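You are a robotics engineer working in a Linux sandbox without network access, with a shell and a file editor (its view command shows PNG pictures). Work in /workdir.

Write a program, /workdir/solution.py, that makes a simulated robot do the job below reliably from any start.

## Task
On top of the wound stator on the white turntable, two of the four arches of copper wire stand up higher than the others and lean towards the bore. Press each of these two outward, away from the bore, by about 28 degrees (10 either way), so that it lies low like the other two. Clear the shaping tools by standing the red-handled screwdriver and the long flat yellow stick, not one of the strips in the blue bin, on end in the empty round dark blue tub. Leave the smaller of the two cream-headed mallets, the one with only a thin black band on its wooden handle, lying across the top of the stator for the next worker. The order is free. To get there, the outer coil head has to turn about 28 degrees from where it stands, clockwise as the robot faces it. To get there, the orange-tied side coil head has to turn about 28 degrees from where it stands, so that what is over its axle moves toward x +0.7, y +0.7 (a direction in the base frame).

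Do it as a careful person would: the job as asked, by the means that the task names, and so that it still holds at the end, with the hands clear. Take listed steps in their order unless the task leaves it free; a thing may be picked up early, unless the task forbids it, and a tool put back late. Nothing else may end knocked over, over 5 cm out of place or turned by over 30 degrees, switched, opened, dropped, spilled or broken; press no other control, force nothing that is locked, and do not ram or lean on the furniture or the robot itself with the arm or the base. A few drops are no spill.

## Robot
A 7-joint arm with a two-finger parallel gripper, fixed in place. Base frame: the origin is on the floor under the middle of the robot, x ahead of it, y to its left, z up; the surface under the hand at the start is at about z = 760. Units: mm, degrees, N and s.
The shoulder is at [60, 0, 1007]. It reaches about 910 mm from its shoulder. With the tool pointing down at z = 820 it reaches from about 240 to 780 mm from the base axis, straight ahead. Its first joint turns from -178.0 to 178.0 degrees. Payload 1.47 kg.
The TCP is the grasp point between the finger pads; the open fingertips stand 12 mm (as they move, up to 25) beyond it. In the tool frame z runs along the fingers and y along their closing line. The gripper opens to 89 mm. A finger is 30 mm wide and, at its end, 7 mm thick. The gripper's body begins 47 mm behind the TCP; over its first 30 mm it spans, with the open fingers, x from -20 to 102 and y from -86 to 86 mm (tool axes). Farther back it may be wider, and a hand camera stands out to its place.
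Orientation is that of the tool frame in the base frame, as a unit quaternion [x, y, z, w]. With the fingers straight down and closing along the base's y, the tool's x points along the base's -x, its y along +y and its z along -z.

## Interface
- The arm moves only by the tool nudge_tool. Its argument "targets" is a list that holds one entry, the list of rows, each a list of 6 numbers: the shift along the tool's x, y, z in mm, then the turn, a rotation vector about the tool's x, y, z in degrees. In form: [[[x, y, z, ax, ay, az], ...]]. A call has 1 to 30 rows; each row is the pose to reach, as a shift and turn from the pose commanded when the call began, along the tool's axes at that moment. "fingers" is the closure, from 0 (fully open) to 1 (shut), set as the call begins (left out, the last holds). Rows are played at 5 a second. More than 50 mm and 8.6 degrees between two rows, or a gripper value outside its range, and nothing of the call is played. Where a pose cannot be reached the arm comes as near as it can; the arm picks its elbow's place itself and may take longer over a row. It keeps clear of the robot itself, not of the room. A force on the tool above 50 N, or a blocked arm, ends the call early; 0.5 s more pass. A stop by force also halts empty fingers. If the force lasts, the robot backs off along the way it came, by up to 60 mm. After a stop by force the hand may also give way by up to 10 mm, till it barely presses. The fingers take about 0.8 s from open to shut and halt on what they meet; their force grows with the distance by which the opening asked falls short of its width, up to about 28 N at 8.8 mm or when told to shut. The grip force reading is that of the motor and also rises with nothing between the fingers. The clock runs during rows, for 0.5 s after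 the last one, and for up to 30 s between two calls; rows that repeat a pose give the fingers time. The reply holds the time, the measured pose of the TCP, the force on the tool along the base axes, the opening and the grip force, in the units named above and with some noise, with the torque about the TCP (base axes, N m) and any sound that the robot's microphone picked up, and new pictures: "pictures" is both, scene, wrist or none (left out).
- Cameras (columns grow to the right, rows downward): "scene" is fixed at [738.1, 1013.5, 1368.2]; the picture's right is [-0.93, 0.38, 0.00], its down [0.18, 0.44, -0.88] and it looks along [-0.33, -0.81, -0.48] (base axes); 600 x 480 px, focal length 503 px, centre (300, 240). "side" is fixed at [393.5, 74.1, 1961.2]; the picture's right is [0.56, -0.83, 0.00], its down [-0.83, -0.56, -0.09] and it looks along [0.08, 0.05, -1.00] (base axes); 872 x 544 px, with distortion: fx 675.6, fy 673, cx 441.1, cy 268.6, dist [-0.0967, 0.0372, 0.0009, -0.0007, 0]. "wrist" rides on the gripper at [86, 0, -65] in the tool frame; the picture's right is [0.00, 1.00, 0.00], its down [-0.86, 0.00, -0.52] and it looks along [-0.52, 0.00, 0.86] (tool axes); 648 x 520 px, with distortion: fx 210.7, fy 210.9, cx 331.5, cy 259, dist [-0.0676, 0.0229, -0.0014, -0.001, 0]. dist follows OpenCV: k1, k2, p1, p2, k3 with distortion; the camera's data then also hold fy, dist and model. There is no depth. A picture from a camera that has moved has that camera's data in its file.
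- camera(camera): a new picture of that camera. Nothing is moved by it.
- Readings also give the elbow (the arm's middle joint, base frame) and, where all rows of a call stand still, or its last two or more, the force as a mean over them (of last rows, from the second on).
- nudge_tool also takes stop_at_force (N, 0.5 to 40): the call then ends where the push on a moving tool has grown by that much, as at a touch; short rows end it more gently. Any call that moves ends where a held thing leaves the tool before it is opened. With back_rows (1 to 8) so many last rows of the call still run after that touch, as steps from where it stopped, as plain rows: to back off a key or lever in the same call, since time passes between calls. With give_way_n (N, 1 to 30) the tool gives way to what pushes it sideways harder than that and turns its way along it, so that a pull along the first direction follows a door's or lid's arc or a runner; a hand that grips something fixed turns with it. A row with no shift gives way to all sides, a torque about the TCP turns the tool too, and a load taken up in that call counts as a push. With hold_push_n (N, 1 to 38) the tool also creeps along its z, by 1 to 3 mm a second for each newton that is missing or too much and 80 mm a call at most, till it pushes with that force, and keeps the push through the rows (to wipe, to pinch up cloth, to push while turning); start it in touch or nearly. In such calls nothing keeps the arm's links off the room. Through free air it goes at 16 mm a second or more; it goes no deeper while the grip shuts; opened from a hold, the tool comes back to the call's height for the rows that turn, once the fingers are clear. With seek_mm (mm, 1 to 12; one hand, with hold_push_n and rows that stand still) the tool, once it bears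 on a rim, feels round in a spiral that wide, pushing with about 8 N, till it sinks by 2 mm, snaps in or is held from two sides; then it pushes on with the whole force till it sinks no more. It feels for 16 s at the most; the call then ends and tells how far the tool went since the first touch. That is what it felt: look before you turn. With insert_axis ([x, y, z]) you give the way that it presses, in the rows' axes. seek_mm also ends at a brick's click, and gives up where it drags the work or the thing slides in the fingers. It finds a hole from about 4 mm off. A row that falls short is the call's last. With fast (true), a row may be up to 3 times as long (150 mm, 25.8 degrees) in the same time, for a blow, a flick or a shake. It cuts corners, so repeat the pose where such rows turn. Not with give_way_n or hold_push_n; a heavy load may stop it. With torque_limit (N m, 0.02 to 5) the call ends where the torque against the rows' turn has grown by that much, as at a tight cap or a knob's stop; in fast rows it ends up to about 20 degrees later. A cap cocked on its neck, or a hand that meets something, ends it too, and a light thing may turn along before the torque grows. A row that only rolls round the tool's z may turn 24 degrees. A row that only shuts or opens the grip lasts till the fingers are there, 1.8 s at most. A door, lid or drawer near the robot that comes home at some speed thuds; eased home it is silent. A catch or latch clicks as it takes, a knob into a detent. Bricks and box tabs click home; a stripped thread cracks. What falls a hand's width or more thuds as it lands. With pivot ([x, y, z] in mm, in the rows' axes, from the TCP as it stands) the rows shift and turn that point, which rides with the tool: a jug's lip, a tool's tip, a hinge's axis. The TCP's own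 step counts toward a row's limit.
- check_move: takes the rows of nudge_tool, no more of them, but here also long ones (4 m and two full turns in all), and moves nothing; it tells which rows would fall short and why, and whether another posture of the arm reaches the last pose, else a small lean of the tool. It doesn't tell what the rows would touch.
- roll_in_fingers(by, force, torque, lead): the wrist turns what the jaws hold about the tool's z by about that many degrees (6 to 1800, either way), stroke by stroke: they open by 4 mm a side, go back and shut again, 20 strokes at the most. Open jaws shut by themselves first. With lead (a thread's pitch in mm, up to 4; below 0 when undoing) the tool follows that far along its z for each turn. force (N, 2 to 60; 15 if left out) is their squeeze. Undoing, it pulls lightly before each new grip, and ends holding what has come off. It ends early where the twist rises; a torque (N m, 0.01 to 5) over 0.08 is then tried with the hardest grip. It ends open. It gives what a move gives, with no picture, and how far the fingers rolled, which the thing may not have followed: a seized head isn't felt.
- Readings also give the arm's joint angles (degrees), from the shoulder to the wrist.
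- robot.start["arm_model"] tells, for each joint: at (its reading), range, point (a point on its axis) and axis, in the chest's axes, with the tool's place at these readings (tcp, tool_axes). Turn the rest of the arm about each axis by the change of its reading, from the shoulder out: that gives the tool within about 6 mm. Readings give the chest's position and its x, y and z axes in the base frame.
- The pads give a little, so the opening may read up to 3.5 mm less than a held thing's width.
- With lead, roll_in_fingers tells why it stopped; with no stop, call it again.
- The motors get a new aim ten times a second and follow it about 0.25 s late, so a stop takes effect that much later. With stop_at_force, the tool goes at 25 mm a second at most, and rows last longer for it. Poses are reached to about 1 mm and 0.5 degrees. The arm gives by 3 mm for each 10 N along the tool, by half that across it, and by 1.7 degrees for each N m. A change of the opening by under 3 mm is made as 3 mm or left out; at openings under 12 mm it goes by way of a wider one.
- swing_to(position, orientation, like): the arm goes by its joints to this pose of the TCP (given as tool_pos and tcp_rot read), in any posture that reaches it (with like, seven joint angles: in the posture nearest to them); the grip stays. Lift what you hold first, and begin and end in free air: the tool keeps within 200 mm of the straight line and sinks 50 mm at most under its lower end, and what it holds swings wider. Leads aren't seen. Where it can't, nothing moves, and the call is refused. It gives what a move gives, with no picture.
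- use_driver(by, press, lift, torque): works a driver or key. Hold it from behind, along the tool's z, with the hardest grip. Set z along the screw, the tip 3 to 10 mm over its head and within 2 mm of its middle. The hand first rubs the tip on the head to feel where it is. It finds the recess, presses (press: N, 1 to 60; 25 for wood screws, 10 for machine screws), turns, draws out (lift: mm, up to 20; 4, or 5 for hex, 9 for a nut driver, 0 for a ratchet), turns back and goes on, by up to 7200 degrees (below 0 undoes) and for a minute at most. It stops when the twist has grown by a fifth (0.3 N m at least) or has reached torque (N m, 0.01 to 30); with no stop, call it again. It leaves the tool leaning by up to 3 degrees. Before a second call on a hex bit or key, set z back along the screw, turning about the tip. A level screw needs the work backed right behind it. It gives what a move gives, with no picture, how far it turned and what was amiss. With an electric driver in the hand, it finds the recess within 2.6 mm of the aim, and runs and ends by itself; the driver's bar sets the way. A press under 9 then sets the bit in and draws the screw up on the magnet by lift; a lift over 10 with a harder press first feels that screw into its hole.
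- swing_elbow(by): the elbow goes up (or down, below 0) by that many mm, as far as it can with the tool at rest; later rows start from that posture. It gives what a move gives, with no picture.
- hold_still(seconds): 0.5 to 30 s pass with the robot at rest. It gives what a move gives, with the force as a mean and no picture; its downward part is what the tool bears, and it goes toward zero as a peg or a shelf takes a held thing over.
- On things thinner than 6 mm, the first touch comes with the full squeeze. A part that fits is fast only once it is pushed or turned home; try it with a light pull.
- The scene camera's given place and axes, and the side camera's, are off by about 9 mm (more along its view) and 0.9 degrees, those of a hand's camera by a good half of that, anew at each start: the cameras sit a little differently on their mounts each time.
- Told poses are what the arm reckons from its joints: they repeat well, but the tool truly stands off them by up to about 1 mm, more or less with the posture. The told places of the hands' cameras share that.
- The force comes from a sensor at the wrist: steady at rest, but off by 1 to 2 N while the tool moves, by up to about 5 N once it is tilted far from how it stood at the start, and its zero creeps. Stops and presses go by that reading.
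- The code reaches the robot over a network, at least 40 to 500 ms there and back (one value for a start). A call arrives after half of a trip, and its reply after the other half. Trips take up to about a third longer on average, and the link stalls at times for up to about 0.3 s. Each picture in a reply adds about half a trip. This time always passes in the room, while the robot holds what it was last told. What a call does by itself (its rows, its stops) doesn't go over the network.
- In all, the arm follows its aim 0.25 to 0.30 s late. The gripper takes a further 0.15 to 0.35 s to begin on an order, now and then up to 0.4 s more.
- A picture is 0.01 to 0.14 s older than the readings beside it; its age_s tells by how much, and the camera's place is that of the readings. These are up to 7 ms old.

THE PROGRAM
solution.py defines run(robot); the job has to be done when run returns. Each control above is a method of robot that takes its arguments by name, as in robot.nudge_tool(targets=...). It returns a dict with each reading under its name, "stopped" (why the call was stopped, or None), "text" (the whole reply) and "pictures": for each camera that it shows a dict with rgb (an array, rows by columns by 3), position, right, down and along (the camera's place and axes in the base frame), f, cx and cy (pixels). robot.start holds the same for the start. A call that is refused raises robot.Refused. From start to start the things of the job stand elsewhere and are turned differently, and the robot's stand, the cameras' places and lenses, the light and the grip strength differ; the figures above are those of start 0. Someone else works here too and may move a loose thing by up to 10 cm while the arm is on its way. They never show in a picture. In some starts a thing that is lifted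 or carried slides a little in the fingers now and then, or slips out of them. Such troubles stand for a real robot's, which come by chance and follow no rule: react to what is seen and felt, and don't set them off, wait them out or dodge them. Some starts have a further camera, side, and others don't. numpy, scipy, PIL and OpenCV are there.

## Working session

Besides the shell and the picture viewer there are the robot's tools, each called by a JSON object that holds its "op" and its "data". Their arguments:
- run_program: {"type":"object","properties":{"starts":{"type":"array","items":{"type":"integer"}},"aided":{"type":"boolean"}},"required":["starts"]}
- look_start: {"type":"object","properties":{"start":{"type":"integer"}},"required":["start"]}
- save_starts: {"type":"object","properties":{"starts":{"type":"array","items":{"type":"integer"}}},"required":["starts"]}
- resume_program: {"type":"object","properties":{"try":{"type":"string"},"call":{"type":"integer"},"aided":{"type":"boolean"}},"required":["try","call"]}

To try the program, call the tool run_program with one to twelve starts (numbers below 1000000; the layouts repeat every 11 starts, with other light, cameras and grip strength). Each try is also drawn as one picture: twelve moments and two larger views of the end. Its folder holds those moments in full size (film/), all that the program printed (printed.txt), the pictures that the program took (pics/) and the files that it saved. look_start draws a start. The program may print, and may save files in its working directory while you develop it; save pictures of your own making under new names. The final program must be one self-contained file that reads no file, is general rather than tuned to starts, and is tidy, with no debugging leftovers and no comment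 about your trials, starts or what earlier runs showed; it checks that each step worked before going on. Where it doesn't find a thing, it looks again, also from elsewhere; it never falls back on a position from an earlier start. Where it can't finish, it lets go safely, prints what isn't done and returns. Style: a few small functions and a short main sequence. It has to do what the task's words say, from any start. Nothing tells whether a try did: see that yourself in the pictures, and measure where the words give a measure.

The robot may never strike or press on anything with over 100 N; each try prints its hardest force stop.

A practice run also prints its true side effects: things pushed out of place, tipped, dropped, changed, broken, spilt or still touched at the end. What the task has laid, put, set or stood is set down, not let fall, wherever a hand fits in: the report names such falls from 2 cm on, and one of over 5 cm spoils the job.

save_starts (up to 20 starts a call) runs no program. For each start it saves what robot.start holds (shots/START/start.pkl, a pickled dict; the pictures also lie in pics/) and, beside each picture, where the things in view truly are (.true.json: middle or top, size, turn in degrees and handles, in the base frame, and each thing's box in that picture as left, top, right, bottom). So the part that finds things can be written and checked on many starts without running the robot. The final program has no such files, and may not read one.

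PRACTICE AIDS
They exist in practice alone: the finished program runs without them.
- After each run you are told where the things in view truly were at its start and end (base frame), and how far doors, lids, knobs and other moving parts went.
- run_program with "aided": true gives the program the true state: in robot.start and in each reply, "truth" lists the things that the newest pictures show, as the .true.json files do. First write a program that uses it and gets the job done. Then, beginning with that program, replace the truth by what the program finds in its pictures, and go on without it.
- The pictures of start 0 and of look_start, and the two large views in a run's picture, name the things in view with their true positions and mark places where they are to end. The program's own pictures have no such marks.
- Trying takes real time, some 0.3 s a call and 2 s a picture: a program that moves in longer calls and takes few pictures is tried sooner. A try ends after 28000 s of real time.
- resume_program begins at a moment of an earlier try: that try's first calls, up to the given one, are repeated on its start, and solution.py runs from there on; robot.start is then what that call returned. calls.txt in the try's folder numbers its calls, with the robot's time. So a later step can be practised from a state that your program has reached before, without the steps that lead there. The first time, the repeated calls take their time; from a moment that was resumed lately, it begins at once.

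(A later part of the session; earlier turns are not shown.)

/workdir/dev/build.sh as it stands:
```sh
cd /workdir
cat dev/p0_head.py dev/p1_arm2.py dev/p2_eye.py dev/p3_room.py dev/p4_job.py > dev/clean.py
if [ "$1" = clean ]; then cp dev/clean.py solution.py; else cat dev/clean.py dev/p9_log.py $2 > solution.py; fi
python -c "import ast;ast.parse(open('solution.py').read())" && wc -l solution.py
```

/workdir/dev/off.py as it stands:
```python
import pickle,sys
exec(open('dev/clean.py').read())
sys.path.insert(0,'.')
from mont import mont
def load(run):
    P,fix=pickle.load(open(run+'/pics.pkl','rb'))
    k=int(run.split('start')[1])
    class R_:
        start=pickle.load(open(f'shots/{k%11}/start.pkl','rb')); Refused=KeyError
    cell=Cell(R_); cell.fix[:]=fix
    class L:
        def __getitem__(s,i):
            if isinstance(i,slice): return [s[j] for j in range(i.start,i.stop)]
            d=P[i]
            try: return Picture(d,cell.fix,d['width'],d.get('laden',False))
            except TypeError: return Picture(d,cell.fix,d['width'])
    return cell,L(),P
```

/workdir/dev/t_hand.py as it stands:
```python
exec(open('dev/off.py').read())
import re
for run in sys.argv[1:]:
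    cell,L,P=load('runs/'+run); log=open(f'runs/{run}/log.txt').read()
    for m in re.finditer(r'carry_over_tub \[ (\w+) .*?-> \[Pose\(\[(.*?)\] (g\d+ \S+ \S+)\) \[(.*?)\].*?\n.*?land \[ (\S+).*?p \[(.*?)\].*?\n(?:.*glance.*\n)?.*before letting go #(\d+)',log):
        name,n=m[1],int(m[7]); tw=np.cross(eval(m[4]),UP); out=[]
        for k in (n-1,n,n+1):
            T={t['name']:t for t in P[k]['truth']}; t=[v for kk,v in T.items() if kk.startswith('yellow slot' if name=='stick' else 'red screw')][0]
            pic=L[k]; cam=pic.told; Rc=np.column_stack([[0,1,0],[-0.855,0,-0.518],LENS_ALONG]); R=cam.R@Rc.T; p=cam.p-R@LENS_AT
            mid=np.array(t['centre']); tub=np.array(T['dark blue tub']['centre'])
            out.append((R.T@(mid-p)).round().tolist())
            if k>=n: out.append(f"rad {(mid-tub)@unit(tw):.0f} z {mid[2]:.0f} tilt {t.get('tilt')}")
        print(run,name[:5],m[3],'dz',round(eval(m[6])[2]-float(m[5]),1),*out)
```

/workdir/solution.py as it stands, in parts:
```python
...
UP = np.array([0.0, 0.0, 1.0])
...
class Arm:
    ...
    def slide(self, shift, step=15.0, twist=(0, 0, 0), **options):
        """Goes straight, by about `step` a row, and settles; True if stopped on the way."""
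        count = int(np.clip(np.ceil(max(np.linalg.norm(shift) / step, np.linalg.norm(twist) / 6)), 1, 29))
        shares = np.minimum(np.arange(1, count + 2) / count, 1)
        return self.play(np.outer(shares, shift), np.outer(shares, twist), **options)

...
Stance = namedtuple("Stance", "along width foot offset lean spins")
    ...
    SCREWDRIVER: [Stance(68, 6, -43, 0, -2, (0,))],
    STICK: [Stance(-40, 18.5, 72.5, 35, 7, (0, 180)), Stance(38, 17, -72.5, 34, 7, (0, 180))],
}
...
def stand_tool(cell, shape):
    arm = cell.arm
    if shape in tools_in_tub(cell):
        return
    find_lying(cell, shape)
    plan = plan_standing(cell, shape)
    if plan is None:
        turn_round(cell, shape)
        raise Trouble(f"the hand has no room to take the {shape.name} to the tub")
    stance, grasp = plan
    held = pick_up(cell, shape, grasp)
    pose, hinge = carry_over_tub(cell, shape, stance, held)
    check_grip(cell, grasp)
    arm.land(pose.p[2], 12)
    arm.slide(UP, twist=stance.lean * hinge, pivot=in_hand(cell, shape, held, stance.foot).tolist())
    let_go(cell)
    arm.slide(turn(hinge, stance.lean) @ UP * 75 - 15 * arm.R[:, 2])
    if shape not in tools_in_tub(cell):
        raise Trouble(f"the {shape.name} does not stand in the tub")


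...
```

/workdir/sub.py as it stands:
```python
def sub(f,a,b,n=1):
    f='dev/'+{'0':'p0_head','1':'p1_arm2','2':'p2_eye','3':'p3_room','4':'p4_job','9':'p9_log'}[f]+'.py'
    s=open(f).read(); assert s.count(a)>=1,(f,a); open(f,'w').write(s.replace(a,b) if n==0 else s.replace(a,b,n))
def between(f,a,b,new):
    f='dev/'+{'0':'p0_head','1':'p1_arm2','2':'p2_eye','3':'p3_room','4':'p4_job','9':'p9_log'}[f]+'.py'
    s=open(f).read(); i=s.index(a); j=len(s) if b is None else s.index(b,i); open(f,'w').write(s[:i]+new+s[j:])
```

View /workdir/v/h.png

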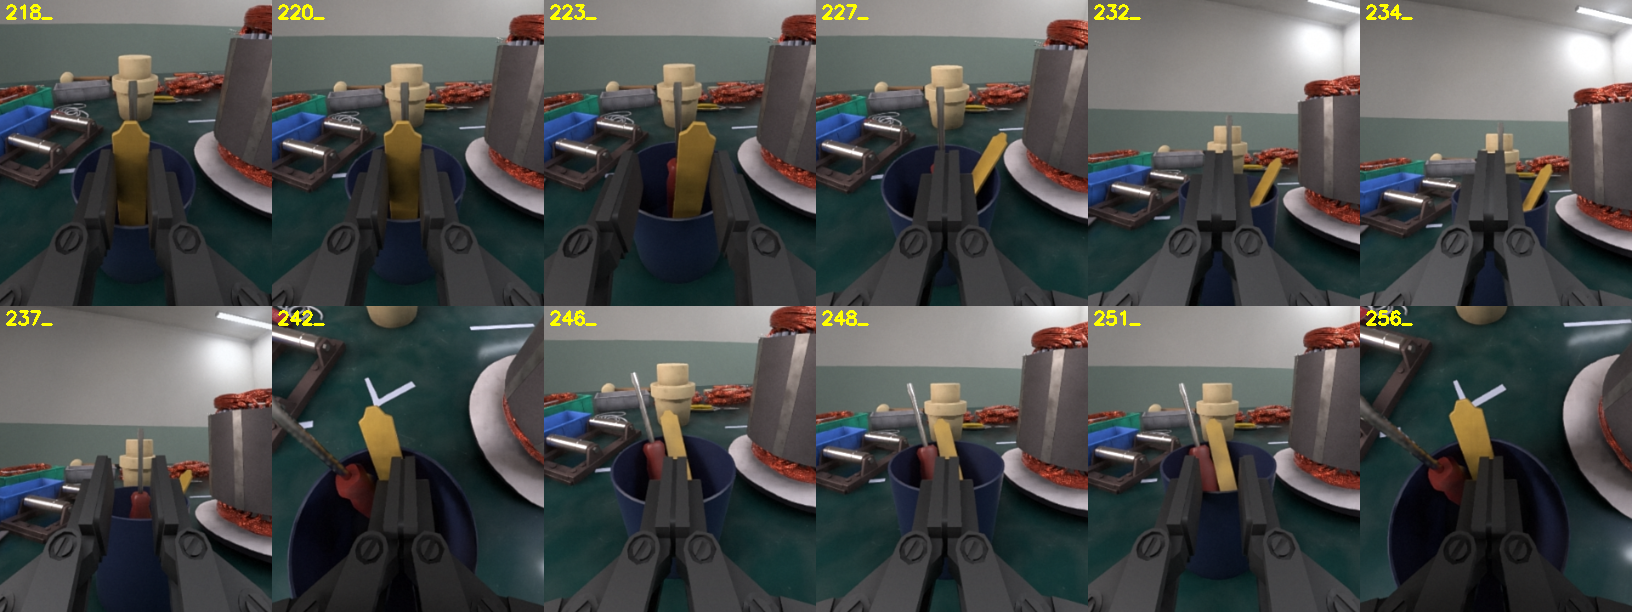

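```bash
cd /workdir; python - <<'E'
from sub import *
sub('4',"[Stance(-40, 18.5, 72.5, 35, 7, (0, 180)), Stance(38, 17, -72.5, 34, 7, (0, 180))]","[Stance(-40, 18.5, 72.5, 32, 7, (0, 180)), Stance(38, 17, -72.5, 32, 7, (0, 180))]")
sub('4',"arm.slide(UP, twist","arm.slide(UP * 0.5, twist")
E
sh dev/build.sh; grep -c TRIALS solution.py
```

```text
1057 solution.py
0
```

{"op": "run_program", "data": {"starts": [35,36,37,38,39,40,41,42,43], "aided": true}}

```text
start 35: the program ran to its end; ended at 393 s after 207 calls; force stops 0; side effects: none; picture: runs/029_start35/film.png
truly, at the start (base frame, mm): outer coil head middle [501.0, 118.0, 971.0], turned to -28.0 degrees (shut -30.0, open 14.0); orange-tied side coil head middle [494.0, 174.0, 973.0], turned to -28.0 degrees (shut -30.0, open 14.0); red screwdriver middle [304.0, 431.0, 769.0], turned 66.0 degrees; dark blue tub middle [430.0, 360.0, 803.0], turned -90.0 degrees; yellow slot stick middle [486.0, 538.0, 769.0], turned -85.0 degrees; small nylon mallet middle [521.0, -54.0, 774.0], turned -154.0 degrees; wound stator middle [468.0, 148.0, 872.0], turned -135.0 degrees; inner coil head middle [438.0, 182.0, 964.0], turned to -0.0 degrees (shut -30.0, open 36.0); untied side coil head middle [438.0, 118.0, 964.0], turned to -0.0 degrees (shut -30.0, open 14.0); turntable middle [470.0, 150.0, 776.0], turned to 0.0 degrees (shut 0.0, open 360.0); turntable base middle [470.0, 150.0, 765.0], turned -90.0 degrees; thread offcut middle [290.0, 127.0, 761.0]
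truly, at the end (base frame, mm): outer coil head middle [508.0, 110.0, 962.0], turned to -0.6 degrees (shut -30.0, open 14.0); orange-tied side coil head middle [502.0, 181.0, 965.0], turned to -3.2 degrees (shut -30.0, open 14.0); red screwdriver middle [431.0, 361.0, 841.0], turned -31.0 degrees; dark blue tub middle [430.0, 360.0, 803.0], turned -90.0 degrees; yellow slot stick middle [394.0, 338.0, 836.0], turned -160.0 degrees; small nylon mallet middle [473.0, 126.0, 982.0], turned -89.0 degrees; wound stator middle [468.0, 148.0, 872.0], turned -137.0 degrees; untied side coil head middle [437.0, 119.0, 964.0], turned to -0.2 degrees (shut -30.0, open 14.0); inner coil head middle [440.0, 183.0, 964.0], turned to -0.2 degrees (shut -30.0, open 36.0); turntable middle [470.0, 150.0, 776.0], turned to -1.6 degrees (shut 0.0, open 360.0); turntable base middle [470.0, 150.0, 765.0], turned -90.0 degrees; insulation paper strip middle [647.0, 116.0, 760.0], its own corners [[652.0, 171.0, 760.0], [635.0, 62.0, 760.0], [641.0, 61.0, 760.0], [659.0, 170.0, 760.0]], 100% lying open; nylon shaping mandrel middle [726.0, 283.0, 832.0], turned -90.0 degrees; insulation paper strip middle [432.0, -49.0, 760.0], its own corners [[376.0, -33.0, 760.0], [375.0, -42.0, 760.0], [488.0, -65.0, 760.0], [490.0, -56.0, 760.0]], 100% lying open
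truly, parts that move: outer coil head turns from -30 (shut) to 14 (open) degrees: -28 at the start, -28 to -0.6 on the way, -0.6 at the end; orange-tied side coil head turns from -30 (shut) to 14 (open) degrees: -28 at the start, -28 to -3.2 on the way, -3.2 at the end; inner coil head turns from -30 (shut) to 36 (open) degrees: -0 at the start, -0.2 to -0 on the way, -0.2 at the end; untied side coil head turns from -30 (shut) to 14 (open) degrees: -0 at the start, -0.3 to -0 on the way, -0.2 at the end; turntable turns from 0 (shut) to 360 (open) degrees: 0 at the start, -3.6 to 3.9 on the way, -1.6 at the end; cradle roller turns from 0 (shut) to 360 (open) degrees: -0 at the start, -0 to -0 on the way, -0 at the end; tongs arm turns from 0 (shut) to 17 (open) degrees: -0 at the start, -0 to -0 on the way, -0 at the end; cradle roller turns from 0 (shut) to 360 (open) degrees: -0 at the start, -0 to -0 on the way, -0 at the end

start 36: the program ran to its end; ended at 470 s after 252 calls; force stops 0; side effects: none; picture: runs/029_start36/film.png
truly, at the start (base frame, mm): outer coil head middle [509.0, -271.0, 971.0], turned to -28.0 degrees (shut -30.0, open 14.0); orange-tied side coil head middle [543.0, -226.0, 973.0], turned to -28.0 degrees (shut -30.0, open 14.0); red screwdriver middle [576.0, 37.0, 769.0], turned -119.0 degrees; dark blue tub middle [629.0, -49.0, 803.0], turned -135.0 degrees; yellow slot stick middle [794.0, 37.0, 769.0], turned -130.0 degrees; small nylon mallet middle [401.0, -407.0, 774.0], turned 161.0 degrees; wound stator middle [506.0, -226.0, 872.0], turned -180.0 degrees; inner coil head middle [509.0, -181.0, 964.0], turned to -0.0 degrees (shut -30.0, open 36.0); untied side coil head middle [464.0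, -226.0, 964.0], turned to -0.0 degrees (shut -30.0, open 14.0)
truly, at the end (base frame, mm): outer coil head middle [505.0, -281.0, 962.0], turned to -1.4 degrees (shut -30.0, open 14.0); orange-tied side coil head middle [554.0, -230.0, 965.0], turned to -3.5 degrees (shut -30.0, open 14.0); red screwdriver middle [630.0, -50.0, 841.0], turned -76.0 degrees; dark blue tub middle [629.0, -50.0, 803.0], turned -135.0 degrees; yellow slot stick middle [609.0, -12.0, 836.0], turned 122.0 degrees; small nylon mallet middle [488.0, -240.0, 983.0], turned -150.0 degrees; wound stator middle [506.0, -226.0, 872.0], turned 176.0 degrees; untied side coil head middle [464.0, -223.0, 964.0], turned to -0.3 degrees (shut -30.0, open 14.0); inner coil head middle [512.0, -182.0, 964.0], turned to -0.2 degrees (shut -30.0, open 36.0); turntable middle [509.0, -226.0, 776.0], turned to -4.1 degrees (shut 0.0, open 360.0); turntable base middle [509.0, -226.0, 765.0], turned -135.0 degrees; insulation paper strip middle [342.0, -340.0, 760.0], its own corners [[313.0, -290.0, 760.0], [306.0, -295.0, 760.0], [370.0, -391.0, 760.0], [378.0, -386.0, 760.0]], 100% lying open; insulation paper strip middle [610.0, -375.0, 760.0], its own corners [[653.0, -340.0, 760.0], [563.0, -405.0, 760.0], [567.0, -411.0, 760.0], [657.0, -346.0, 760.0]], 100% lying open; thread offcut middle [365.0, -115.0, 761.0]
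truly, parts that move: outer coil head turns from -30 (shut) to 14 (open) degrees: -28 at the start, -28 to -1.4 on the way, -1.4 at the end; orange-tied side coil head turns from -30 (shut) to 14 (open) degrees: -28 at the start, -28 to -3.5 on the way, -3.5 at the end; inner coil head turns from -30 (shut) to 36 (open) degrees: -0 at the start, -0.2 to -0 on the way, -0.2 at the end; untied side coil head turns from -30 (shut) to 14 (open) degrees: -0 at the start, -0.3 to -0 on the way, -0.3 at the end; turntable turns from 0 (shut) to 360 (open) degrees: 0 at the start, -4.9 to 3.7 on the way, -4.1 at the end; long-nose pliers handle turns from 0 (shut) to 32 (open) degrees: 0 at the start, 0 to 0 on the way, 0 at the end; cradle roller turns from 0 (shut) to 360 (open) degrees: -0 at the start, -0 to -0 on the way, -0 at the end; tongs arm turns from 0 (shut) to 17 (open) degrees: -0 at the start, -0 to -0 on the way, -0 at the end

start 37: the program ran to its end; ended at 421 s after 234 calls; force stops 0; side effects: none; picture: runs/029_start37/film.png
truly, at the start (base frame, mm): outer coil head middle [438.0, -412.0, 971.0], turned to -28.0 degrees (shut -30.0, open 14.0); orange-tied side coil head middle [473.0, -367.0, 973.0], turned to -28.0 degrees (shut -30.0, open 14.0); red screwdriver middle [482.0, -84.0, 769.0], turned -134.0 degrees; dark blue tub middle [555.0, -214.0, 803.0], turned 148.0 degrees; yellow slot stick middle [724.0, -105.0, 769.0], turned -130.0 degrees; small nylon mallet middle [330.0, -548.0, 774.0], turned 161.0 degrees; wound stator middle [435.0, -368.0, 872.0], turned -180.0 degrees; untied side coil head middle [393.0, -368.0, 964.0], turned to -0.0 degrees (shut -30.0, open 14.0); inner coil head middle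 [438.0, -323.0, 964.0], turned to -0.0 degrees (shut -30.0, open 36.0); insulation paper strip middle [271.0, -482.0, 760.0], its own corners [[243.0, -431.0, 760.0], [235.0, -436.0, 760.0], [299.0, -532.0, 760.0], [307.0, -527.0, 760.0]], 100% lying open; thread offcut middle [295.0, -257.0, 761.0]
truly, at the end (base frame, mm): outer coil head middle [444.0, -422.0, 962.0], turned to -1.6 degrees (shut -30.0, open 14.0); orange-tied side coil head middle [485.0, -363.0, 962.0], turned to 2.4 degrees (shut -30.0, open 14.0); red screwdriver middle [554.0, -213.0, 841.0], turned -109.0 degrees; dark blue tub middle [555.0, -214.0, 803.0], turned 148.0 degrees; yellow slot stick middle [514.0, -202.0, 836.0], turned 166.0 degrees; small nylon mallet middle [424.0, -386.0, 981.0], turned -130.0 degrees; wound stator middle [436.0, -368.0, 872.0], turned -174.0 degrees; untied side coil head middle [394.0, -372.0, 964.0], turned to -0.3 degrees (shut -30.0, open 14.0); inner coil head middle [434.0, -323.0, 964.0], turned to -0.2 degrees (shut -30.0, open 36.0); turntable middle [439.0, -368.0, 776.0], turned to 6.0 degrees (shut 0.0, open 360.0); insulation paper strip middle [271.0, -482.0, 760.0], its own corners [[243.0, -431.0, 760.0], [235.0, -436.0, 760.0], [299.0, -532.0, 760.0], [307.0, -527.0, 760.0]], 100% lying open; thread offcut middle [295.0, -257.0, 761.0]; insulation paper strip middle [539.0, -517.0, 760.0], its own corners [[582.0, -482.0, 760.0], [493.0, -546.0, 760.0], [497.0, -552.0, 760.0], [586.0, -487.0, 760.0]], 100% lying open
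truly, parts that move: outer coil head turns from -30 (shut) to 14 (open) degrees: -28 at the start, -28 to -1.6 on the way, -1.6 at the end; orange-tied side coil head turns from -30 (shut) to 14 (open) degrees: -28 at the start, -28 to 2.5 on the way, 2.4 at the end; untied side coil head turns from -30 (shut) to 14 (open) degrees: -0 at the start, -0.3 to -0 on the way, -0.3 at the end; inner coil head turns from -30 (shut) to 36 (open) degrees: -0 at the start, -0.2 to -0 on the way, -0.2 at the end; turntable turns from 0 (shut) to 360 (open) degrees: 0 at the start, -2.8 to 6.1 on the way, 6 at the end; long-nose pliers handle turns from 0 (shut) to 32 (open) degrees: 0 at the start, 0 to 0 on the way, 0 at the end; cradle roller turns from 0 (shut) to 360 (open) degrees: -0 at the start, -0 to -0 on the way, -0 at the end; cradle roller turns from 0 (shut) to 360 (open) degrees: -0 at the start, -0 to -0 on the way, -0 at the end

start 38: the program ran to its end; ended at 460 s after 250 calls; force stops 0; side effects: none; picture: runs/029_start38/film.png
truly, at the start (base frame, mm): outer coil head middle [501.0, 118.0, 971.0], turned to -28.0 degrees (shut -30.0, open 14.0); orange-tied side coil head middle [494.0, 174.0, 973.0], turned to -28.0 degrees (shut -30.0, open 14.0); red screwdriver middle [326.0, 371.0, 769.0], turned -96.0 degrees; dark blue tub middle [423.0, 348.0, 803.0], turned -18.0 degrees; yellow slot stick middle [486.0, 538.0, 769.0], turned -85.0 degrees; small nylon mallet middle [521.0, -54.0, 774.0], turned -154.0 degrees; wound stator middle [468.0, 148.0, 872.0], turned -135.0 degrees; inner coil head middle [438.0, 182.0, 964.0], turned to -0.0 degrees (shut -30.0, open 36.0); untied side coil head middle [438.0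, 118.0, 964.0], turned to -0.0 degrees (shut -30.0, open 14.0); orange tie scrap middle [372.0, 528.0, 760.0], its own corners [[367.0, 543.0, 760.0], [367.0, 528.0, 760.0], [377.0, 512.0, 760.0], [376.0, 543.0, 760.0]], 100% lying open
truly, at the end (base frame, mm): outer coil head middle [509.0, 111.0, 962.0], turned to -0.2 degrees (shut -30.0, open 14.0); orange-tied side coil head middle [502.0, 181.0, 965.0], turned to -2.4 degrees (shut -30.0, open 14.0); red screwdriver middle [433.0, 352.0, 841.0], turned -1.0 degrees; dark blue tub middle [423.0, 348.0, 803.0], turned -18.0 degrees; yellow slot stick middle [389.0, 354.0, 828.0], turned 166.0 degrees; small nylon mallet middle [473.0, 123.0, 982.0], turned -90.0 degrees; wound stator middle [468.0, 148.0, 872.0], turned -135.0 degrees; untied side coil head middle [438.0, 118.0, 964.0], turned to -0.2 degrees (shut -30.0, open 14.0); inner coil head middle [439.0, 182.0, 964.0], turned to -0.2 degrees (shut -30.0, open 36.0); turntable middle [470.0, 150.0, 776.0], turned to -0.5 degrees (shut 0.0, open 360.0); insulation paper strip middle [647.0, 116.0, 760.0], its own corners [[652.0, 171.0, 760.0], [635.0, 62.0, 760.0], [641.0, 61.0, 760.0], [659.0, 170.0, 760.0]], 100% lying open; nylon shaping mandrel middle [726.0, 283.0, 832.0], turned -90.0 degrees; insulation paper strip middle [432.0, -49.0, 760.0], its own corners [[376.0, -33.0, 760.0], [375.0, -42.0, 760.0], [488.0, -65.0, 760.0], [490.0, -56.0, 760.0]], 100% lying open
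truly, parts that move: outer coil head turns from -30 (shut) to 14 (open) degrees: -28 at the start, -28 to -0.2 on the way, -0.2 at the end; orange-tied side coil head turns from -30 (shut) to 14 (open) degrees: -28 at the start, -28 to -2.4 on the way, -2.4 at the end; inner coil head turns from -30 (shut) to 36 (open) degrees: -0 at the start, -0.2 to -0 on the way, -0.2 at the end; untied side coil head turns from -30 (shut) to 14 (open) degrees: -0 at the start, -0.2 to -0 on the way, -0.2 at the end; turntable turns from 0 (shut) to 360 (open) degrees: 0 at the start, -2 to 3.3 on the way, -0.5 at the end; long-nose pliers handle turns from 0 (shut) to 32 (open) degrees: 0 at the start, 0 to 0 on the way, 0 at the end; cradle roller turns from 0 (shut) to 360 (open) degrees: -0 at the start, -0 to -0 on the way, -0 at the end; tongs arm turns from 0 (shut) to 17 (open) degrees: -0 at the start, -0 to -0 on the way, -0 at the end

start 39: the program ran to its end; ended at 433 s after 227 calls; force stops 0; side effects: none; picture: runs/029_start39/film.png
truly, at the start (base frame, mm): outer coil head middle [368.0, -483.0, 971.0], turned to -28.0 degrees (shut -30.0, open 14.0); orange-tied side coil head middle [402.0, -438.0, 973.0], turned to -28.0 degrees (shut -30.0, open 14.0); red screwdriver middle [468.0, -112.0, 769.0], turned 48.0 degrees; dark blue tub middle [487.0, -219.0, 803.0], turned 59.0 degrees; yellow slot stick middle [653.0, -175.0, 769.0], turned -130.0 degrees; small nylon mallet middle [259.0, -619.0, 774.0], turned 161.0 degrees; wound stator middle [365.0, -438.0, 872.0], turned -180.0 degrees; untied side coil head middle [322.0, -438.0, 964.0], turned to -0.0 degrees (shut -30.0, open 14.0); inner coil head middle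 [368.0, -394.0, 964.0], turned to -0.0 degrees (shut -30.0, open 36.0)
truly, at the end (base frame, mm): outer coil head middle [372.0, -493.0, 962.0], turned to -1.7 degrees (shut -30.0, open 14.0); orange-tied side coil head middle [414.0, -435.0, 963.0], turned to 2.3 degrees (shut -30.0, open 14.0); red screwdriver middle [486.0, -218.0, 841.0], turned 44.0 degrees; dark blue tub middle [487.0, -219.0, 803.0], turned 59.0 degrees; yellow slot stick middle [497.0, -179.0, 835.0], turned 73.0 degrees; small nylon mallet middle [354.0, -456.0, 981.0], turned -132.0 degrees; wound stator middle [365.0, -439.0, 872.0], turned -175.0 degrees; untied side coil head middle [323.0, -442.0, 964.0], turned to -0.3 degrees (shut -30.0, open 14.0); inner coil head middle [365.0, -394.0, 964.0], turned to -0.2 degrees (shut -30.0, open 36.0); turntable middle [368.0, -438.0, 776.0], turned to 4.6 degrees (shut 0.0, open 360.0); insulation paper strip middle [200.0, -552.0, 760.0], its own corners [[172.0, -502.0, 760.0], [164.0, -507.0, 760.0], [229.0, -603.0, 760.0], [236.0, -598.0, 760.0]], 100% lying open; thread offcut middle [224.0, -327.0, 761.0]; insulation paper strip middle [469.0, -588.0, 760.0], its own corners [[512.0, -552.0, 760.0], [422.0, -617.0, 760.0], [426.0, -623.0, 760.0], [516.0, -558.0, 760.0]], 100% lying open
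truly, parts that move: outer coil head turns from -30 (shut) to 14 (open) degrees: -28 at the start, -28 to -1.7 on the way, -1.7 at the end; orange-tied side coil head turns from -30 (shut) to 14 (open) degrees: -28 at the start, -28 to 2.3 on the way, 2.3 at the end; untied side coil head turns from -30 (shut) to 14 (open) degrees: -0 at the start, -0.3 to -0 on the way, -0.3 at the end; inner coil head turns from -30 (shut) to 36 (open) degrees: -0 at the start, -0.2 to -0 on the way, -0.2 at the end; tongs arm turns from 0 (shut) to 17 (open) degrees: -0 at the start, -0 to -0 on the way, -0 at the end; turntable turns from 0 (shut) to 360 (open) degrees: 0 at the start, -3.2 to 4.8 on the way, 4.6 at the end; long-nose pliers handle turns from 0 (shut) to 32 (open) degrees: 0 at the start, 0 to 0 on the way, 0 at the end; cradle roller turns from 0 (shut) to 360 (open) degrees: -0 at the start, -0 to -0 on the way, -0 at the end

start 40: the program ran to its end; ended at 426 s after 229 calls; force stops 0; side effects: none; picture: runs/029_start40/film.png
truly, at the start (base frame, mm): outer coil head middle [451.0, 68.0, 971.0], turned to -28.0 degrees (shut -30.0, open 14.0); orange-tied side coil head middle [444.0, 124.0, 973.0], turned to -28.0 degrees (shut -30.0, open 14.0); red screwdriver middle [245.0, 263.0, 769.0], turned -69.0 degrees; dark blue tub middle [362.0, 326.0, 803.0], turned -11.0 degrees; yellow slot stick middle [436.0, 487.0, 769.0], turned -85.0 degrees; small nylon mallet middle [471.0, -104.0, 774.0], turned -154.0 degrees; wound stator middle [418.0, 98.0, 872.0], turned -135.0 degrees; inner coil head middle [388.0, 132.0, 964.0], turned to -0.0 degrees (shut -30.0, open 36.0); untied side coil head middle [388.0,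 68.0, 964.0], turned to -0.0 degrees (shut -30.0, open 14.0)
truly, at the end (base frame, mm): outer coil head middle [461.0, 62.0, 961.0], turned to 2.6 degrees (shut -30.0, open 14.0); orange-tied side coil head middle [451.0, 133.0, 964.0], turned to 0.1 degrees (shut -30.0, open 14.0); red screwdriver middle [360.0, 324.0, 841.0], turned -45.0 degrees; dark blue tub middle [362.0, 326.0, 803.0], turned -11.0 degrees; yellow slot stick middle [332.0, 357.0, 836.0], turned 138.0 degrees; small nylon mallet middle [423.0, 75.0, 981.0], turned -87.0 degrees; wound stator middle [418.0, 98.0, 872.0], turned -133.0 degrees; untied side coil head middle [389.0, 67.0, 964.0], turned to -0.2 degrees (shut -30.0, open 14.0); inner coil head middle [387.0, 130.0, 964.0], turned to -0.1 degrees (shut -30.0, open 36.0); turntable middle [420.0, 100.0, 776.0], turned to 2.1 degrees (shut 0.0, open 360.0); turntable base middle [420.0, 100.0, 765.0], turned -90.0 degrees; nylon shaping mandrel middle [676.0, 233.0, 832.0], turned -90.0 degrees; insulation paper strip middle [597.0, 66.0, 760.0], its own corners [[602.0, 121.0, 760.0], [585.0, 12.0, 760.0], [591.0, 11.0, 760.0], [609.0, 120.0, 760.0]], 100% lying open; insulation paper strip middle [382.0, -99.0, 760.0], its own corners [[326.0, -83.0, 760.0], [324.0, -92.0, 760.0], [438.0, -115.0, 760.0], [440.0, -106.0, 760.0]], 100% lying open
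truly, parts that move: outer coil head turns from -30 (shut) to 14 (open) degrees: -28 at the start, -28 to 2.6 on the way, 2.6 at the end; orange-tied side coil head turns from -30 (shut) to 14 (open) degrees: -28 at the start, -28 to 0.1 on the way, 0.1 at the end; inner coil head turns from -30 (shut) to 36 (open) degrees: -0 at the start, -0.1 to -0 on the way, -0.1 at the end; untied side coil head turns from -30 (shut) to 14 (open) degrees: -0 at the start, -0.2 to -0 on the way, -0.2 at the end; turntable turns from 0 (shut) to 360 (open) degrees: 0 at the start, -0.5 to 5.2 on the way, 2.1 at the end; cradle roller turns from 0 (shut) to 360 (open) degrees: -0 at the start, -0 to -0 on the way, -0 at the end; tongs arm turns from 0 (shut) to 17 (open) degrees: -0 at the start, -0 to -0 on the way, -0 at the end; cradle roller turns from 0 (shut) to 360 (open) degrees: -0 at the start, -0 to -0 on the way, -0 at the end

start 41: the program ran to its end; ended at 739 s after 365 calls; force stops 0; side effects: none; picture: runs/029_start41/film.png
truly, at the start (base frame, mm): outer coil head middle [438.0, -271.0, 971.0], turned to -28.0 degrees (shut -30.0, open 14.0); orange-tied side coil head middle [473.0, -226.0, 973.0], turned to -28.0 degrees (shut -30.0, open 14.0); red screwdriver middle [570.0, 103.0, 769.0], turned -46.0 degrees; dark blue tub middle [535.0, -35.0, 803.0], turned -106.0 degrees; yellow slot stick middle [724.0, 37.0, 769.0], turned -130.0 degrees; small nylon mallet middle [330.0, -407.0, 774.0], turned 161.0 degrees; wound stator middle [435.0, -226.0, 872.0], turned -180.0 degrees; inner coil head middle [438.0, -181.0, 964.0], turned to -0.0 degrees (shut -30.0, open 36.0); untied side coil head middle [393.0, -226.0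, 964.0], turned to -0.0 degrees (shut -30.0, open 14.0)
truly, at the end (base frame, mm): outer coil head middle [439.0, -281.0, 962.0], turned to -0.5 degrees (shut -30.0, open 14.0); orange-tied side coil head middle [483.0, -226.0, 966.0], turned to -4.7 degrees (shut -30.0, open 14.0); red screwdriver middle [536.0, -37.0, 841.0], turned -105.0 degrees; dark blue tub middle [535.0, -35.0, 803.0], turned -106.0 degrees; yellow slot stick middle [718.0, 21.0, 768.0], turned -129.0 degrees; small nylon mallet middle [421.0, -245.0, 983.0], turned -137.0 degrees; wound stator middle [435.0, -226.0, 872.0], turned -179.0 degrees; untied side coil head middle [393.0, -227.0, 964.0], turned to -0.3 degrees (shut -30.0, open 14.0); inner coil head middle [438.0, -182.0, 964.0], turned to -0.2 degrees (shut -30.0, open 36.0); turntable middle [439.0, -226.0, 776.0], turned to 0.7 degrees (shut 0.0, open 360.0); insulation paper strip middle [539.0, -375.0, 760.0], its own corners [[582.0, -340.0, 760.0], [493.0, -405.0, 760.0], [497.0, -410.0, 760.0], [586.0, -346.0, 760.0]], 100% lying open; nylon shaping mandrel middle [714.0, -313.0, 832.0], turned -135.0 degrees; insulation paper strip middle [271.0, -340.0, 760.0], its own corners [[242.0, -290.0, 760.0], [235.0, -295.0, 760.0], [299.0, -391.0, 760.0], [307.0, -386.0, 760.0]], 100% lying open
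truly, parts that move: outer coil head turns from -30 (shut) to 14 (open) degrees: -28 at the start, -28 to -0.5 on the way, -0.5 at the end; orange-tied side coil head turns from -30 (shut) to 14 (open) degrees: -28 at the start, -28 to -4.7 on the way, -4.7 at the end; inner coil head turns from -30 (shut) to 36 (open) degrees: -0 at the start, -0.2 to -0 on the way, -0.2 at the end; untied side coil head turns from -30 (shut) to 14 (open) degrees: -0 at the start, -0.3 to -0 on the way, -0.3 at the end; turntable turns from 0 (shut) to 360 (open) degrees: 0 at the start, -2.5 to 2.9 on the way, 0.7 at the end; long-nose pliers handle turns from 0 (shut) to 32 (open) degrees: 0 at the start, 0 to 0 on the way, 0 at the end; cradle roller turns from 0 (shut) to 360 (open) degrees: -0 at the start, -0 to -0 on the way, 0 at the end; tongs arm turns from 0 (shut) to 17 (open) degrees: -0 at the start, -0 to -0 on the way, -0 at the end
Not done: standing the stick in the tub (something is in the way).

start 42: the program ran to its end; ended at 467 s after 232 calls; force stops 0; side effects: none; picture: runs/029_start42/film.png
truly, at the start (base frame, mm): outer coil head middle [509.0, -341.0, 971.0], turned to -28.0 degrees (shut -30.0, open 14.0); orange-tied side coil head middle [543.0, -297.0, 973.0], turned to -28.0 degrees (shut -30.0, open 14.0); red screwdriver middle [548.0, -17.0, 769.0], turned -148.0 degrees; dark blue tub middle [629.0, -120.0, 803.0], turned -135.0 degrees; yellow slot stick middle [794.0, -34.0, 769.0], turned -130.0 degrees; small nylon mallet middle [401.0, -478.0, 774.0], turned 161.0 degrees; wound stator middle [506.0, -297.0, 872.0], turned -180.0 degrees; untied side coil head middle [464.0, -297.0, 964.0], turned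 to -0.0 degrees (shut -30.0, open 14.0); inner coil head middle [509.0, -252.0, 964.0], turned to -0.0 degrees (shut -30.0, open 36.0); thread offcut middle [365.0, -186.0, 761.0]; turntable middle [509.0, -297.0, 776.0], turned to 0.0 degrees (shut 0.0, open 360.0); turntable base middle [509.0, -297.0, 765.0], turned -135.0 degrees; insulation paper strip middle [342.0, -411.0, 760.0], its own corners [[313.0, -360.0, 760.0], [306.0, -365.0, 760.0], [370.0, -462.0, 760.0], [378.0, -457.0, 760.0]], 100% lying open
truly, at the end (base frame, mm): outer coil head middle [516.0, -351.0, 962.0], turned to -1.5 degrees (shut -30.0, open 14.0); orange-tied side coil head middle [555.0, -291.0, 963.0], turned to 1.9 degrees (shut -30.0, open 14.0); red screwdriver middle [629.0, -124.0, 841.0], turned -106.0 degrees; dark blue tub middle [629.0, -120.0, 803.0], turned -135.0 degrees; yellow slot stick middle [608.0, -84.0, 836.0], turned 120.0 degrees; small nylon mallet middle [493.0, -314.0, 982.0], turned -137.0 degrees; wound stator middle [506.0, -298.0, 872.0], turned -173.0 degrees; untied side coil head middle [465.0, -303.0, 964.0], turned to -0.3 degrees (shut -30.0, open 14.0); inner coil head middle [504.0, -253.0, 964.0], turned to -0.2 degrees (shut -30.0, open 36.0); turntable middle [509.0, -297.0, 776.0], turned to 7.0 degrees (shut 0.0, open 360.0); turntable base middle [509.0, -297.0, 765.0], turned -135.0 degrees; insulation paper strip middle [342.0, -411.0, 760.0], its own corners [[313.0, -360.0, 760.0], [306.0, -365.0, 760.0], [370.0, -462.0, 760.0], [378.0, -457.0, 760.0]], 100% lying open; insulation paper strip middle [610.0, -446.0, 760.0], its own corners [[653.0, -411.0, 760.0], [563.0, -476.0, 760.0], [567.0, -481.0, 760.0], [657.0, -417.0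, 760.0]], 100% lying open; thread offcut middle [365.0, -186.0, 761.0]
truly, parts that move: outer coil head turns from -30 (shut) to 14 (open) degrees: -28 at the start, -28 to -1.5 on the way, -1.5 at the end; orange-tied side coil head turns from -30 (shut) to 14 (open) degrees: -28 at the start, -28 to 2 on the way, 1.9 at the end; untied side coil head turns from -30 (shut) to 14 (open) degrees: -0 at the start, -0.3 to -0 on the way, -0.3 at the end; inner coil head turns from -30 (shut) to 36 (open) degrees: -0 at the start, -0.2 to -0 on the way, -0.2 at the end; turntable turns from 0 (shut) to 360 (open) degrees: 0 at the start, -0.3 to 7.1 on the way, 7 at the end; cradle roller turns from 0 (shut) to 360 (open) degrees: -0 at the start, -0 to -0 on the way, -0 at the end; tongs arm turns from 0 (shut) to 17 (open) degrees: -0 at the start, -0 to -0 on the way, -0 at the end; cradle roller turns from 0 (shut) to 360 (open) degrees: -0 at the start, -0 to -0 on the way, -0 at the end

start 43: the program ran to its end; ended at 397 s after 220 calls; force stops 0; side effects: none; picture: runs/029_start43/film.png
truly, at the start (base frame, mm): outer coil head middle [551.0, 118.0, 971.0], turned to -28.0 degrees (shut -30.0, open 14.0); orange-tied side coil head middle [544.0, 174.0, 973.0], turned to -28.0 degrees (shut -30.0, open 14.0); red screwdriver middle [338.0, 334.0, 769.0], turned -113.0 degrees; dark blue tub middle [455.0, 331.0, 803.0], turned -90.0 degrees; yellow slot stick middle [536.0, 537.0, 769.0], turned -85.0 degrees; small nylon mallet middle [571.0, -54.0, 774.0], turned -154.0 degrees; wound stator middle [518.0, 148.0, 872.0], turned -135.0 degrees; untied side coil head middle [488.0, 118.0, 964.0], turned to -0.0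 degrees (shut -30.0, open 14.0); inner coil head middle [488.0, 182.0, 964.0], turned to -0.0 degrees (shut -30.0, open 36.0); thread offcut middle [340.0, 127.0, 761.0]; turntable middle [520.0, 150.0, 776.0], turned to 0.0 degrees (shut 0.0, open 360.0); turntable base middle [520.0, 150.0, 765.0], turned -90.0 degrees
truly, at the end (base frame, mm): outer coil head middle [558.0, 110.0, 962.0], turned to -1.0 degrees (shut -30.0, open 14.0); orange-tied side coil head middle [552.0, 181.0, 965.0], turned to -3.3 degrees (shut -30.0, open 14.0); red screwdriver middle [456.0, 329.0, 841.0], turned -32.0 degrees; dark blue tub middle [455.0, 331.0, 803.0], turned -90.0 degrees; yellow slot stick middle [424.0, 361.0, 836.0], turned 133.0 degrees; small nylon mallet middle [520.0, 127.0, 982.0], turned -92.0 degrees; wound stator middle [518.0, 148.0, 872.0], turned -137.0 degrees; untied side coil head middle [487.0, 119.0, 964.0], turned to -0.2 degrees (shut -30.0, open 14.0); inner coil head middle [490.0, 182.0, 964.0], turned to -0.1 degrees (shut -30.0, open 36.0); turntable middle [520.0, 150.0, 776.0], turned to -1.5 degrees (shut 0.0, open 360.0); turntable base middle [520.0, 150.0, 765.0], turned -90.0 degrees; insulation paper strip middle [482.0, -49.0, 760.0], its own corners [[426.0, -34.0, 760.0], [425.0, -42.0, 760.0], [538.0, -65.0, 760.0], [540.0, -56.0, 760.0]], 100% lying open; insulation paper strip middle [697.0, 116.0, 760.0], its own corners [[702.0, 171.0, 760.0], [685.0, 62.0, 760.0], [691.0, 61.0, 760.0], [709.0, 170.0, 760.0]], 100% lying open; thread offcut middle [340.0, 127.0, 761.0]
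truly, parts that move: outer coil head turns from -30 (shut) to 14 (open) degrees: -28 at the start, -28 to -1 on the way, -1 at the end; orange-tied side coil head turns from -30 (shut) to 14 (open) degrees: -28 at the start, -28 to -3.3 on the way, -3.3 at the end; untied side coil head turns from -30 (shut) to 14 (open) degrees: -0 at the start, -0.3 to -0 on the way, -0.2 at the end; inner coil head turns from -30 (shut) to 36 (open) degrees: -0 at the start, -0.1 to -0 on the way, -0.1 at the end; turntable turns from 0 (shut) to 360 (open) degrees: 0 at the start, -5.4 to 2.9 on the way, -1.5 at the end; cradle roller turns from 0 (shut) to 360 (open) degrees: -0 at the start, -0 to -0 on the way, -0 at the end; tongs arm turns from 0 (shut) to 17 (open) degrees: -0 at the start, -0 to -0 on the way, -0 at the end; cradle roller turns from 0 (shut) to 360 (open) degrees: -0 at the start, -0 to -0 on the way, -0 at the end
```

```bash
cd /workdir; python dev/t_hand.py $(cd runs; ls -d 029_*) 2>&1 | sed 's/^029_start//; s/\.0\b//g' | grep -v screw; grep -h "!!\|stop:\|refused\|swing off" runs/029_start{35,36,37,38,39,40,42,43}/log.txt | cut -c1-200; echo; sed -n '28,200p' runs/029_start41/log.txt | grep -v "standing \[\[\|tools_in_tub\|spot_in.*tub\|letting go\|let_go\|!! stand_tool" | sed 's/np.float64//; s/\.0\b//g' | cut -c1-170 | head -48
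```

```text
35 stick g75 az30 camz-1 dz -1.9 [37, -1, 35] [37, -1, 36] rad 39 z 836 tilt 96 [38, 0, 33] rad 42 z 836 tilt 98
36 stick g94 az-60 camz1 dz -2.4 [-39, -0, 15] [-38, -2, 16] rad 40 z 836 tilt 95 [-37, -2, 14] rad 43 z 836 tilt 96
37 stick g86 az-15 camz-1 dz -1.5 [38, 1, 25] [37, -0, 27] rad 41 z 836 tilt 97 [37, 0, 24] rad 43 z 836 tilt 98
38 stick g98 az-15 camz1 dz -6.7 [-38, 0, 18] [-34, 0, 20] rad 35 z 837 tilt 101 [-42, 1, 18] rad 34 z 828 tilt 118
39 stick g89 az-105 camz1 dz -0.7 [-40, 1, 27] [-40, 0, 26] rad 38 z 837 tilt 100 [-42, -1, 23] rad 41 z 835 tilt 102
40 stick g94 az-45 camz1 dz -0.9 [-40, 0, 16] [-39, -0, 16] rad 42 z 836 tilt 95 [-40, -0, 16] rad 43 z 836 tilt 96
42 stick g95 az-60 camz1 dz -0.8 [-40, 0, 16] [-40, 1, 17] rad 40 z 836 tilt 96 [-39, 1, 16] rad 42 z 836 tilt 98
43 stick g95 az-45 camz1 dz 0.2 [-39, -0, 17] [-41, -1, 16] rad 42 z 836 tilt 95 [-41, -1, 16] rad 43 z 836 tilt 96
39.5   refused swing, glided Pose([424, -192, 1095] g51 az-24 camz0.8) [-21.2, -46.2, -7.7, 157.5, -4.8, 17.9, -1.2]
206.2 !! stand_tool [ screwdriver] Trouble('the hand has no room to take the red screwdriver to the tub') | p [592.7, 66.8, 894.9] F [0.1, 0.8, 0.3] w 45.2 
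164.2 !! pick_up [ screwdriver Grasp((68, 1, np.int64(-30)) [52, 5, 0, 148, 90, 15, 62])] Trouble('the red screwdriver has been moved') | p [320.9, 323.4, 849.2] F [-1.2, 0.7, -0.9] w 28.3 
164.2 !! stand_tool [ screwdriver] Trouble('the red screwdriver has been moved') | p [320.9, 323.4, 849.2] F [-1.2, 0.7, -0.9] w 28.3 
286.9 !! pick_up [ stick Grasp((-40, -1, np.float64(10.0)) [47, 43, 0, 87, 11, 44, 124])] Trouble('the yellow stick has been moved') | p [489.1, 491.6, 847.3] F [-0.5, -0.1, -0.1] w 40.1 
286.9 !! stand_tool [ stick] Trouble('the yellow stick has been moved') | p [489.1, 491.6, 847.3] F [-0.5, -0.1, -0.1] w 40.1 
342.8   stop: stopped in row 5: the held thing left the tool; the commande | p [499.8, -92.0, 852.8] F [0.5, -0.2, -0.4] w 0.0
342.8 !! pick_up [ mallet Grasp((-35, -1, -12) [-12, 11, 0, 141, 22, 20, -57])] Trouble('the thing is not in the fingers') | p [499.8, -92.0, 852.8] F [0.5, -0.2, -0.4] w 0.0 
342.8 !! lay_mallet [] Trouble('the thing is not in the fingers') | p [499.8, -92.0, 852.8] F [0.5, -0.2, -0.4] w 0.0 

241.6 stand_tool [ screwdriver] -> None | p [523.6, -79.1, 1059.8] F [0.7, 1.3, 0.6] w 88.7
264.2 spot_in [[#28 #29 #30] stick [725.5, 37.5, 767] 130] -> Spot([724.2, 35.7, 761.9] yaw 50 sl 10.9 s 0.89) 
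264.2 plan_standing [ stick] -> [foot72.5 Grasp((-40, -1, (10)) [-2, 40, 0, 92, 12, 42, 119])] 
276.6   glance [#31] Spot([726.4, 40.1, 761.9] yaw 51 sl 10.9 s 0.60) off 4.9
282.5 land [ 787.2 4] -> None | p [695.5, 0.3, 785.1] F [0.5, 0.3, 1.4] w 40.9
289.2   stop: stopped in row 4: the held thing left the tool; the commande | p [695.3, 0.7, 850.5] F [0.3, 0.6, 0.3] w 0
289.2 !! pick_up [ stick Grasp((-40, -1, (10)) [-2, 40, 0, 92, 12, 42, 119])] Trouble('the thing is not in the fingers') | p [695.3, 0.7, 850.5] F [0.3, 0.6, 0.3] w 0 
298.2 put_down [ Pose([695, 0, 788] g10 az50 camz-0.2)] -> None | p [695.3, 0.5, 960.2] F [0.7, 0.6, 0.4] w 22
323.2 spot_in [[#37 #38 #39] stick [724.2, 35.7, 761.9] 130] -> Spot([724, 34.8, 761] yaw 48 sl 10.5 s 0.89) 
323.2 plan_standing [ stick] -> [foot72.5 Grasp((-40, 1, (20)) [-4, 37, 0, 100, 29, 34, -75])] 
333.1   glance [#40] Spot([720.8, 32, 761] yaw 47 sl 10.5 s 0.96) off 4.2
339.2 land [ 788.6 4] -> None | p [689.2, -4, 786.5] F [0.6, 0.8, 1.5] w 40.9
346   stop: stopped in row 5: the held thing left the tool; the commande | p [688.7, -3.8, 853.7] F [1.2, 0.6, 0.6] w 0
346 !! pick_up [ stick Grasp((-40, 1, (20)) [-4, 37, 0, 100, 29, 34, -75])] Trouble('the thing is not in the fingers') | p [688.7, -3.8, 853.7] F [1.2, 0.6, 0.6] w 0 
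355.4 put_down [ Pose([690, -4, 789] g20 az48 camz0.3)] -> None | p [688.3, -3.3, 963.3] F [1.1, 1.2, 0.6] w 22
380.3 spot_in [[#46 #47 #48] stick [724, 34.8, 761] 130] -> Spot([715.2, 22.2, 760.3] yaw 50 sl 9.1 s 0.89) 
380.3 plan_standing [ stick] -> [foot72.5 Grasp((-40, -1, (0)) [-1, 43, 0, 86, 0, 51, 130])] 
392.8   glance [#49] Spot([716.7, 24.9, 760.3] yaw 50 sl 9.1 s 0.73) off 3.1
399.5 land [ 785 4] -> None | p [689.4, -7.7, 789.1] F [-1, 0.6, 0.7] w 40.5
403.1 !! pick_up [ stick Grasp((-40, -1, (0)) [-1, 43, 0, 86, 0, 51, 130])] Trouble('the thing is not in the fingers') | p [689.3, -7.8, 790.9] F [0.3, 0, 0.2] w 0 
411.3 put_down [ None] -> None | p [689.7, -7.8, 901.3] F [0.2, 0.3, 0] w 22
439 spot_in [[#54 #55 #56] stick [715.2, 22.2, 760.3] 130] -> Spot([715.2, 22.2, 758.8] yaw 50 sl 9.1 s 0.88) 
439 plan_standing [ stick] -> [foot72.5 Grasp((-40, -1, (20)) [-5, 36, 0, 102, 30, 34, 102])] 
449.1   glance [#57] Spot([719.4, 28.7, 758.8] yaw 50 sl 9.1 s 0.36) off 7.7
454.9 land [ 788.6 4] -> None | p [681.2, -17.3, 789.3] F [-0.2, 1.8, 1.1] w 40.1
458.4 !! pick_up [ stick Grasp((-40, -1, (20)) [-5, 36, 0, 102, 30, 34, 102])] Trouble('the thing is not in the fingers') | p [680.9, -17.7, 790.9] F [1.3, 0.7, 0.7] w 0 
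460.4   stop: stopped in row 5: the held thing left the tool; the commande | p [681, -17.8, 791.3] F [1.4, 0.9, 0.6] w 3.2
466.3 put_down [ None] -> None | p [681.3, -17.8, 901.4] F [1.2, 1.2, 0.3] w 20.7
490.3 spot_in [[#62 #63 #64] stick [715.2, 22.2, 758.8] 130] -> Spot([718.9, 19.6, 759.9] yaw 51 sl 9.6 s 0.89) 
490.3 plan_standing [ stick] -> [foot72.5 Grasp((-40, -1, (10)) [-4, 39, 0, 93, 12, 42, 116])] 
501.1   glance [#65] Spot([720.6, 23.3, 759.9] yaw 52 sl 9.6 s 0.49) off 4.1
505.9 !! land [ 787.2 4] Trouble('something is in the way') | p [692, -17.1, 797.9] F [0.3, 0.9, 1.4] w 40.9 
505.9 !! pick_up [ stick Grasp((-40, -1, (10)) [-4, 39, 0, 93, 12, 42, 116])] Trouble('something is in the way') | p [692, -17.1, 797.9] F [0.3, 0.9, 1.4] w 40.9 
514 put_down [ None] -> None | p [691.5, -16.9, 907.4] F [1.1, 0.5, 0.4] w 62.3
537.5 spot_in [[#70 #71 #72] stick [718.9, 19.6, 759.9] 130] -> Spot([719.6, 20.3, 758.4] yaw 51 sl 4.9 s 0.89) 
537.5 plan_standing [ stick] -> [foot72.5 Grasp((-40, -1, (0)) [-1, 44, 0, 84, 0, 52, 128])] 
548.5   glance [#73] Spot([720.7, 23.2, 758.4] yaw 51 sl 4.9 s 0.71) off 3.1
553.1 !! land [ 785 4] Trouble('something is in the way') | p [694.4, -11.1, 795.6] F [0.1, 0.4, 0.7] w 40.9 
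553.1 !! pick_up [ stick Grasp((-40, -1, (0)) [-1, 44, 0, 84, 0, 52, 128])] Trouble('something is in the way') | p [694.4, -11.1, 795.6] F [0.1, 0.4, 0.7] w 40.9 
560.8 put_down [ None] -> None | p [694.6, -10.7, 905.9] F [0.3, 0.3, 0] w 62.9
584.2 spot_in [[#78 #79 #80] stick [719.6, 20.3, 758.4] 130] -> Spot([719.7, 20.5, 759.7] yaw 51 sl 3.6 s 0.88) 
584.2 plan_standing [ stick] -> [foot72.5 Grasp((-40, 1, (10)) [-3, 40, 0, 93, 12, 42, -63])] 
594.1   glance [#81] Spot([718.2, 19.6, 759.7] yaw 51 sl 3.6 s 0.98) off 1.7
598.9 !! land [ 787.2 4] Trouble('something is in the way') | p [692, -15.2, 797.9] F [0.4, 1, 1.4] w 40.5 
598.9 !! pick_up [ stick Grasp((-40, 1, (10)) [-3, 40, 0, 93, 12, 42, -63])] Trouble('something is in the way') | p [692, -15.2, 797.9] F [0.4, 1, 1.4] w 40.5 
606.8 put_down [ None] -> None | p [691.8, -15, 907.8] F [0.9, 0.3, 0.2] w 62.3
628.1 spot_in [[#86 #87 #88] stick [719.7, 20.5, 759.7] 130] -> Spot([719.1, 19.6, 760] yaw 51 sl 8.3 s 0.89) 
628.1 plan_standing [ stick] -> [foot72.5 Grasp((-40, 1, (20)) [-6, 37, 0, 100, 29, 36, -80])] 
```

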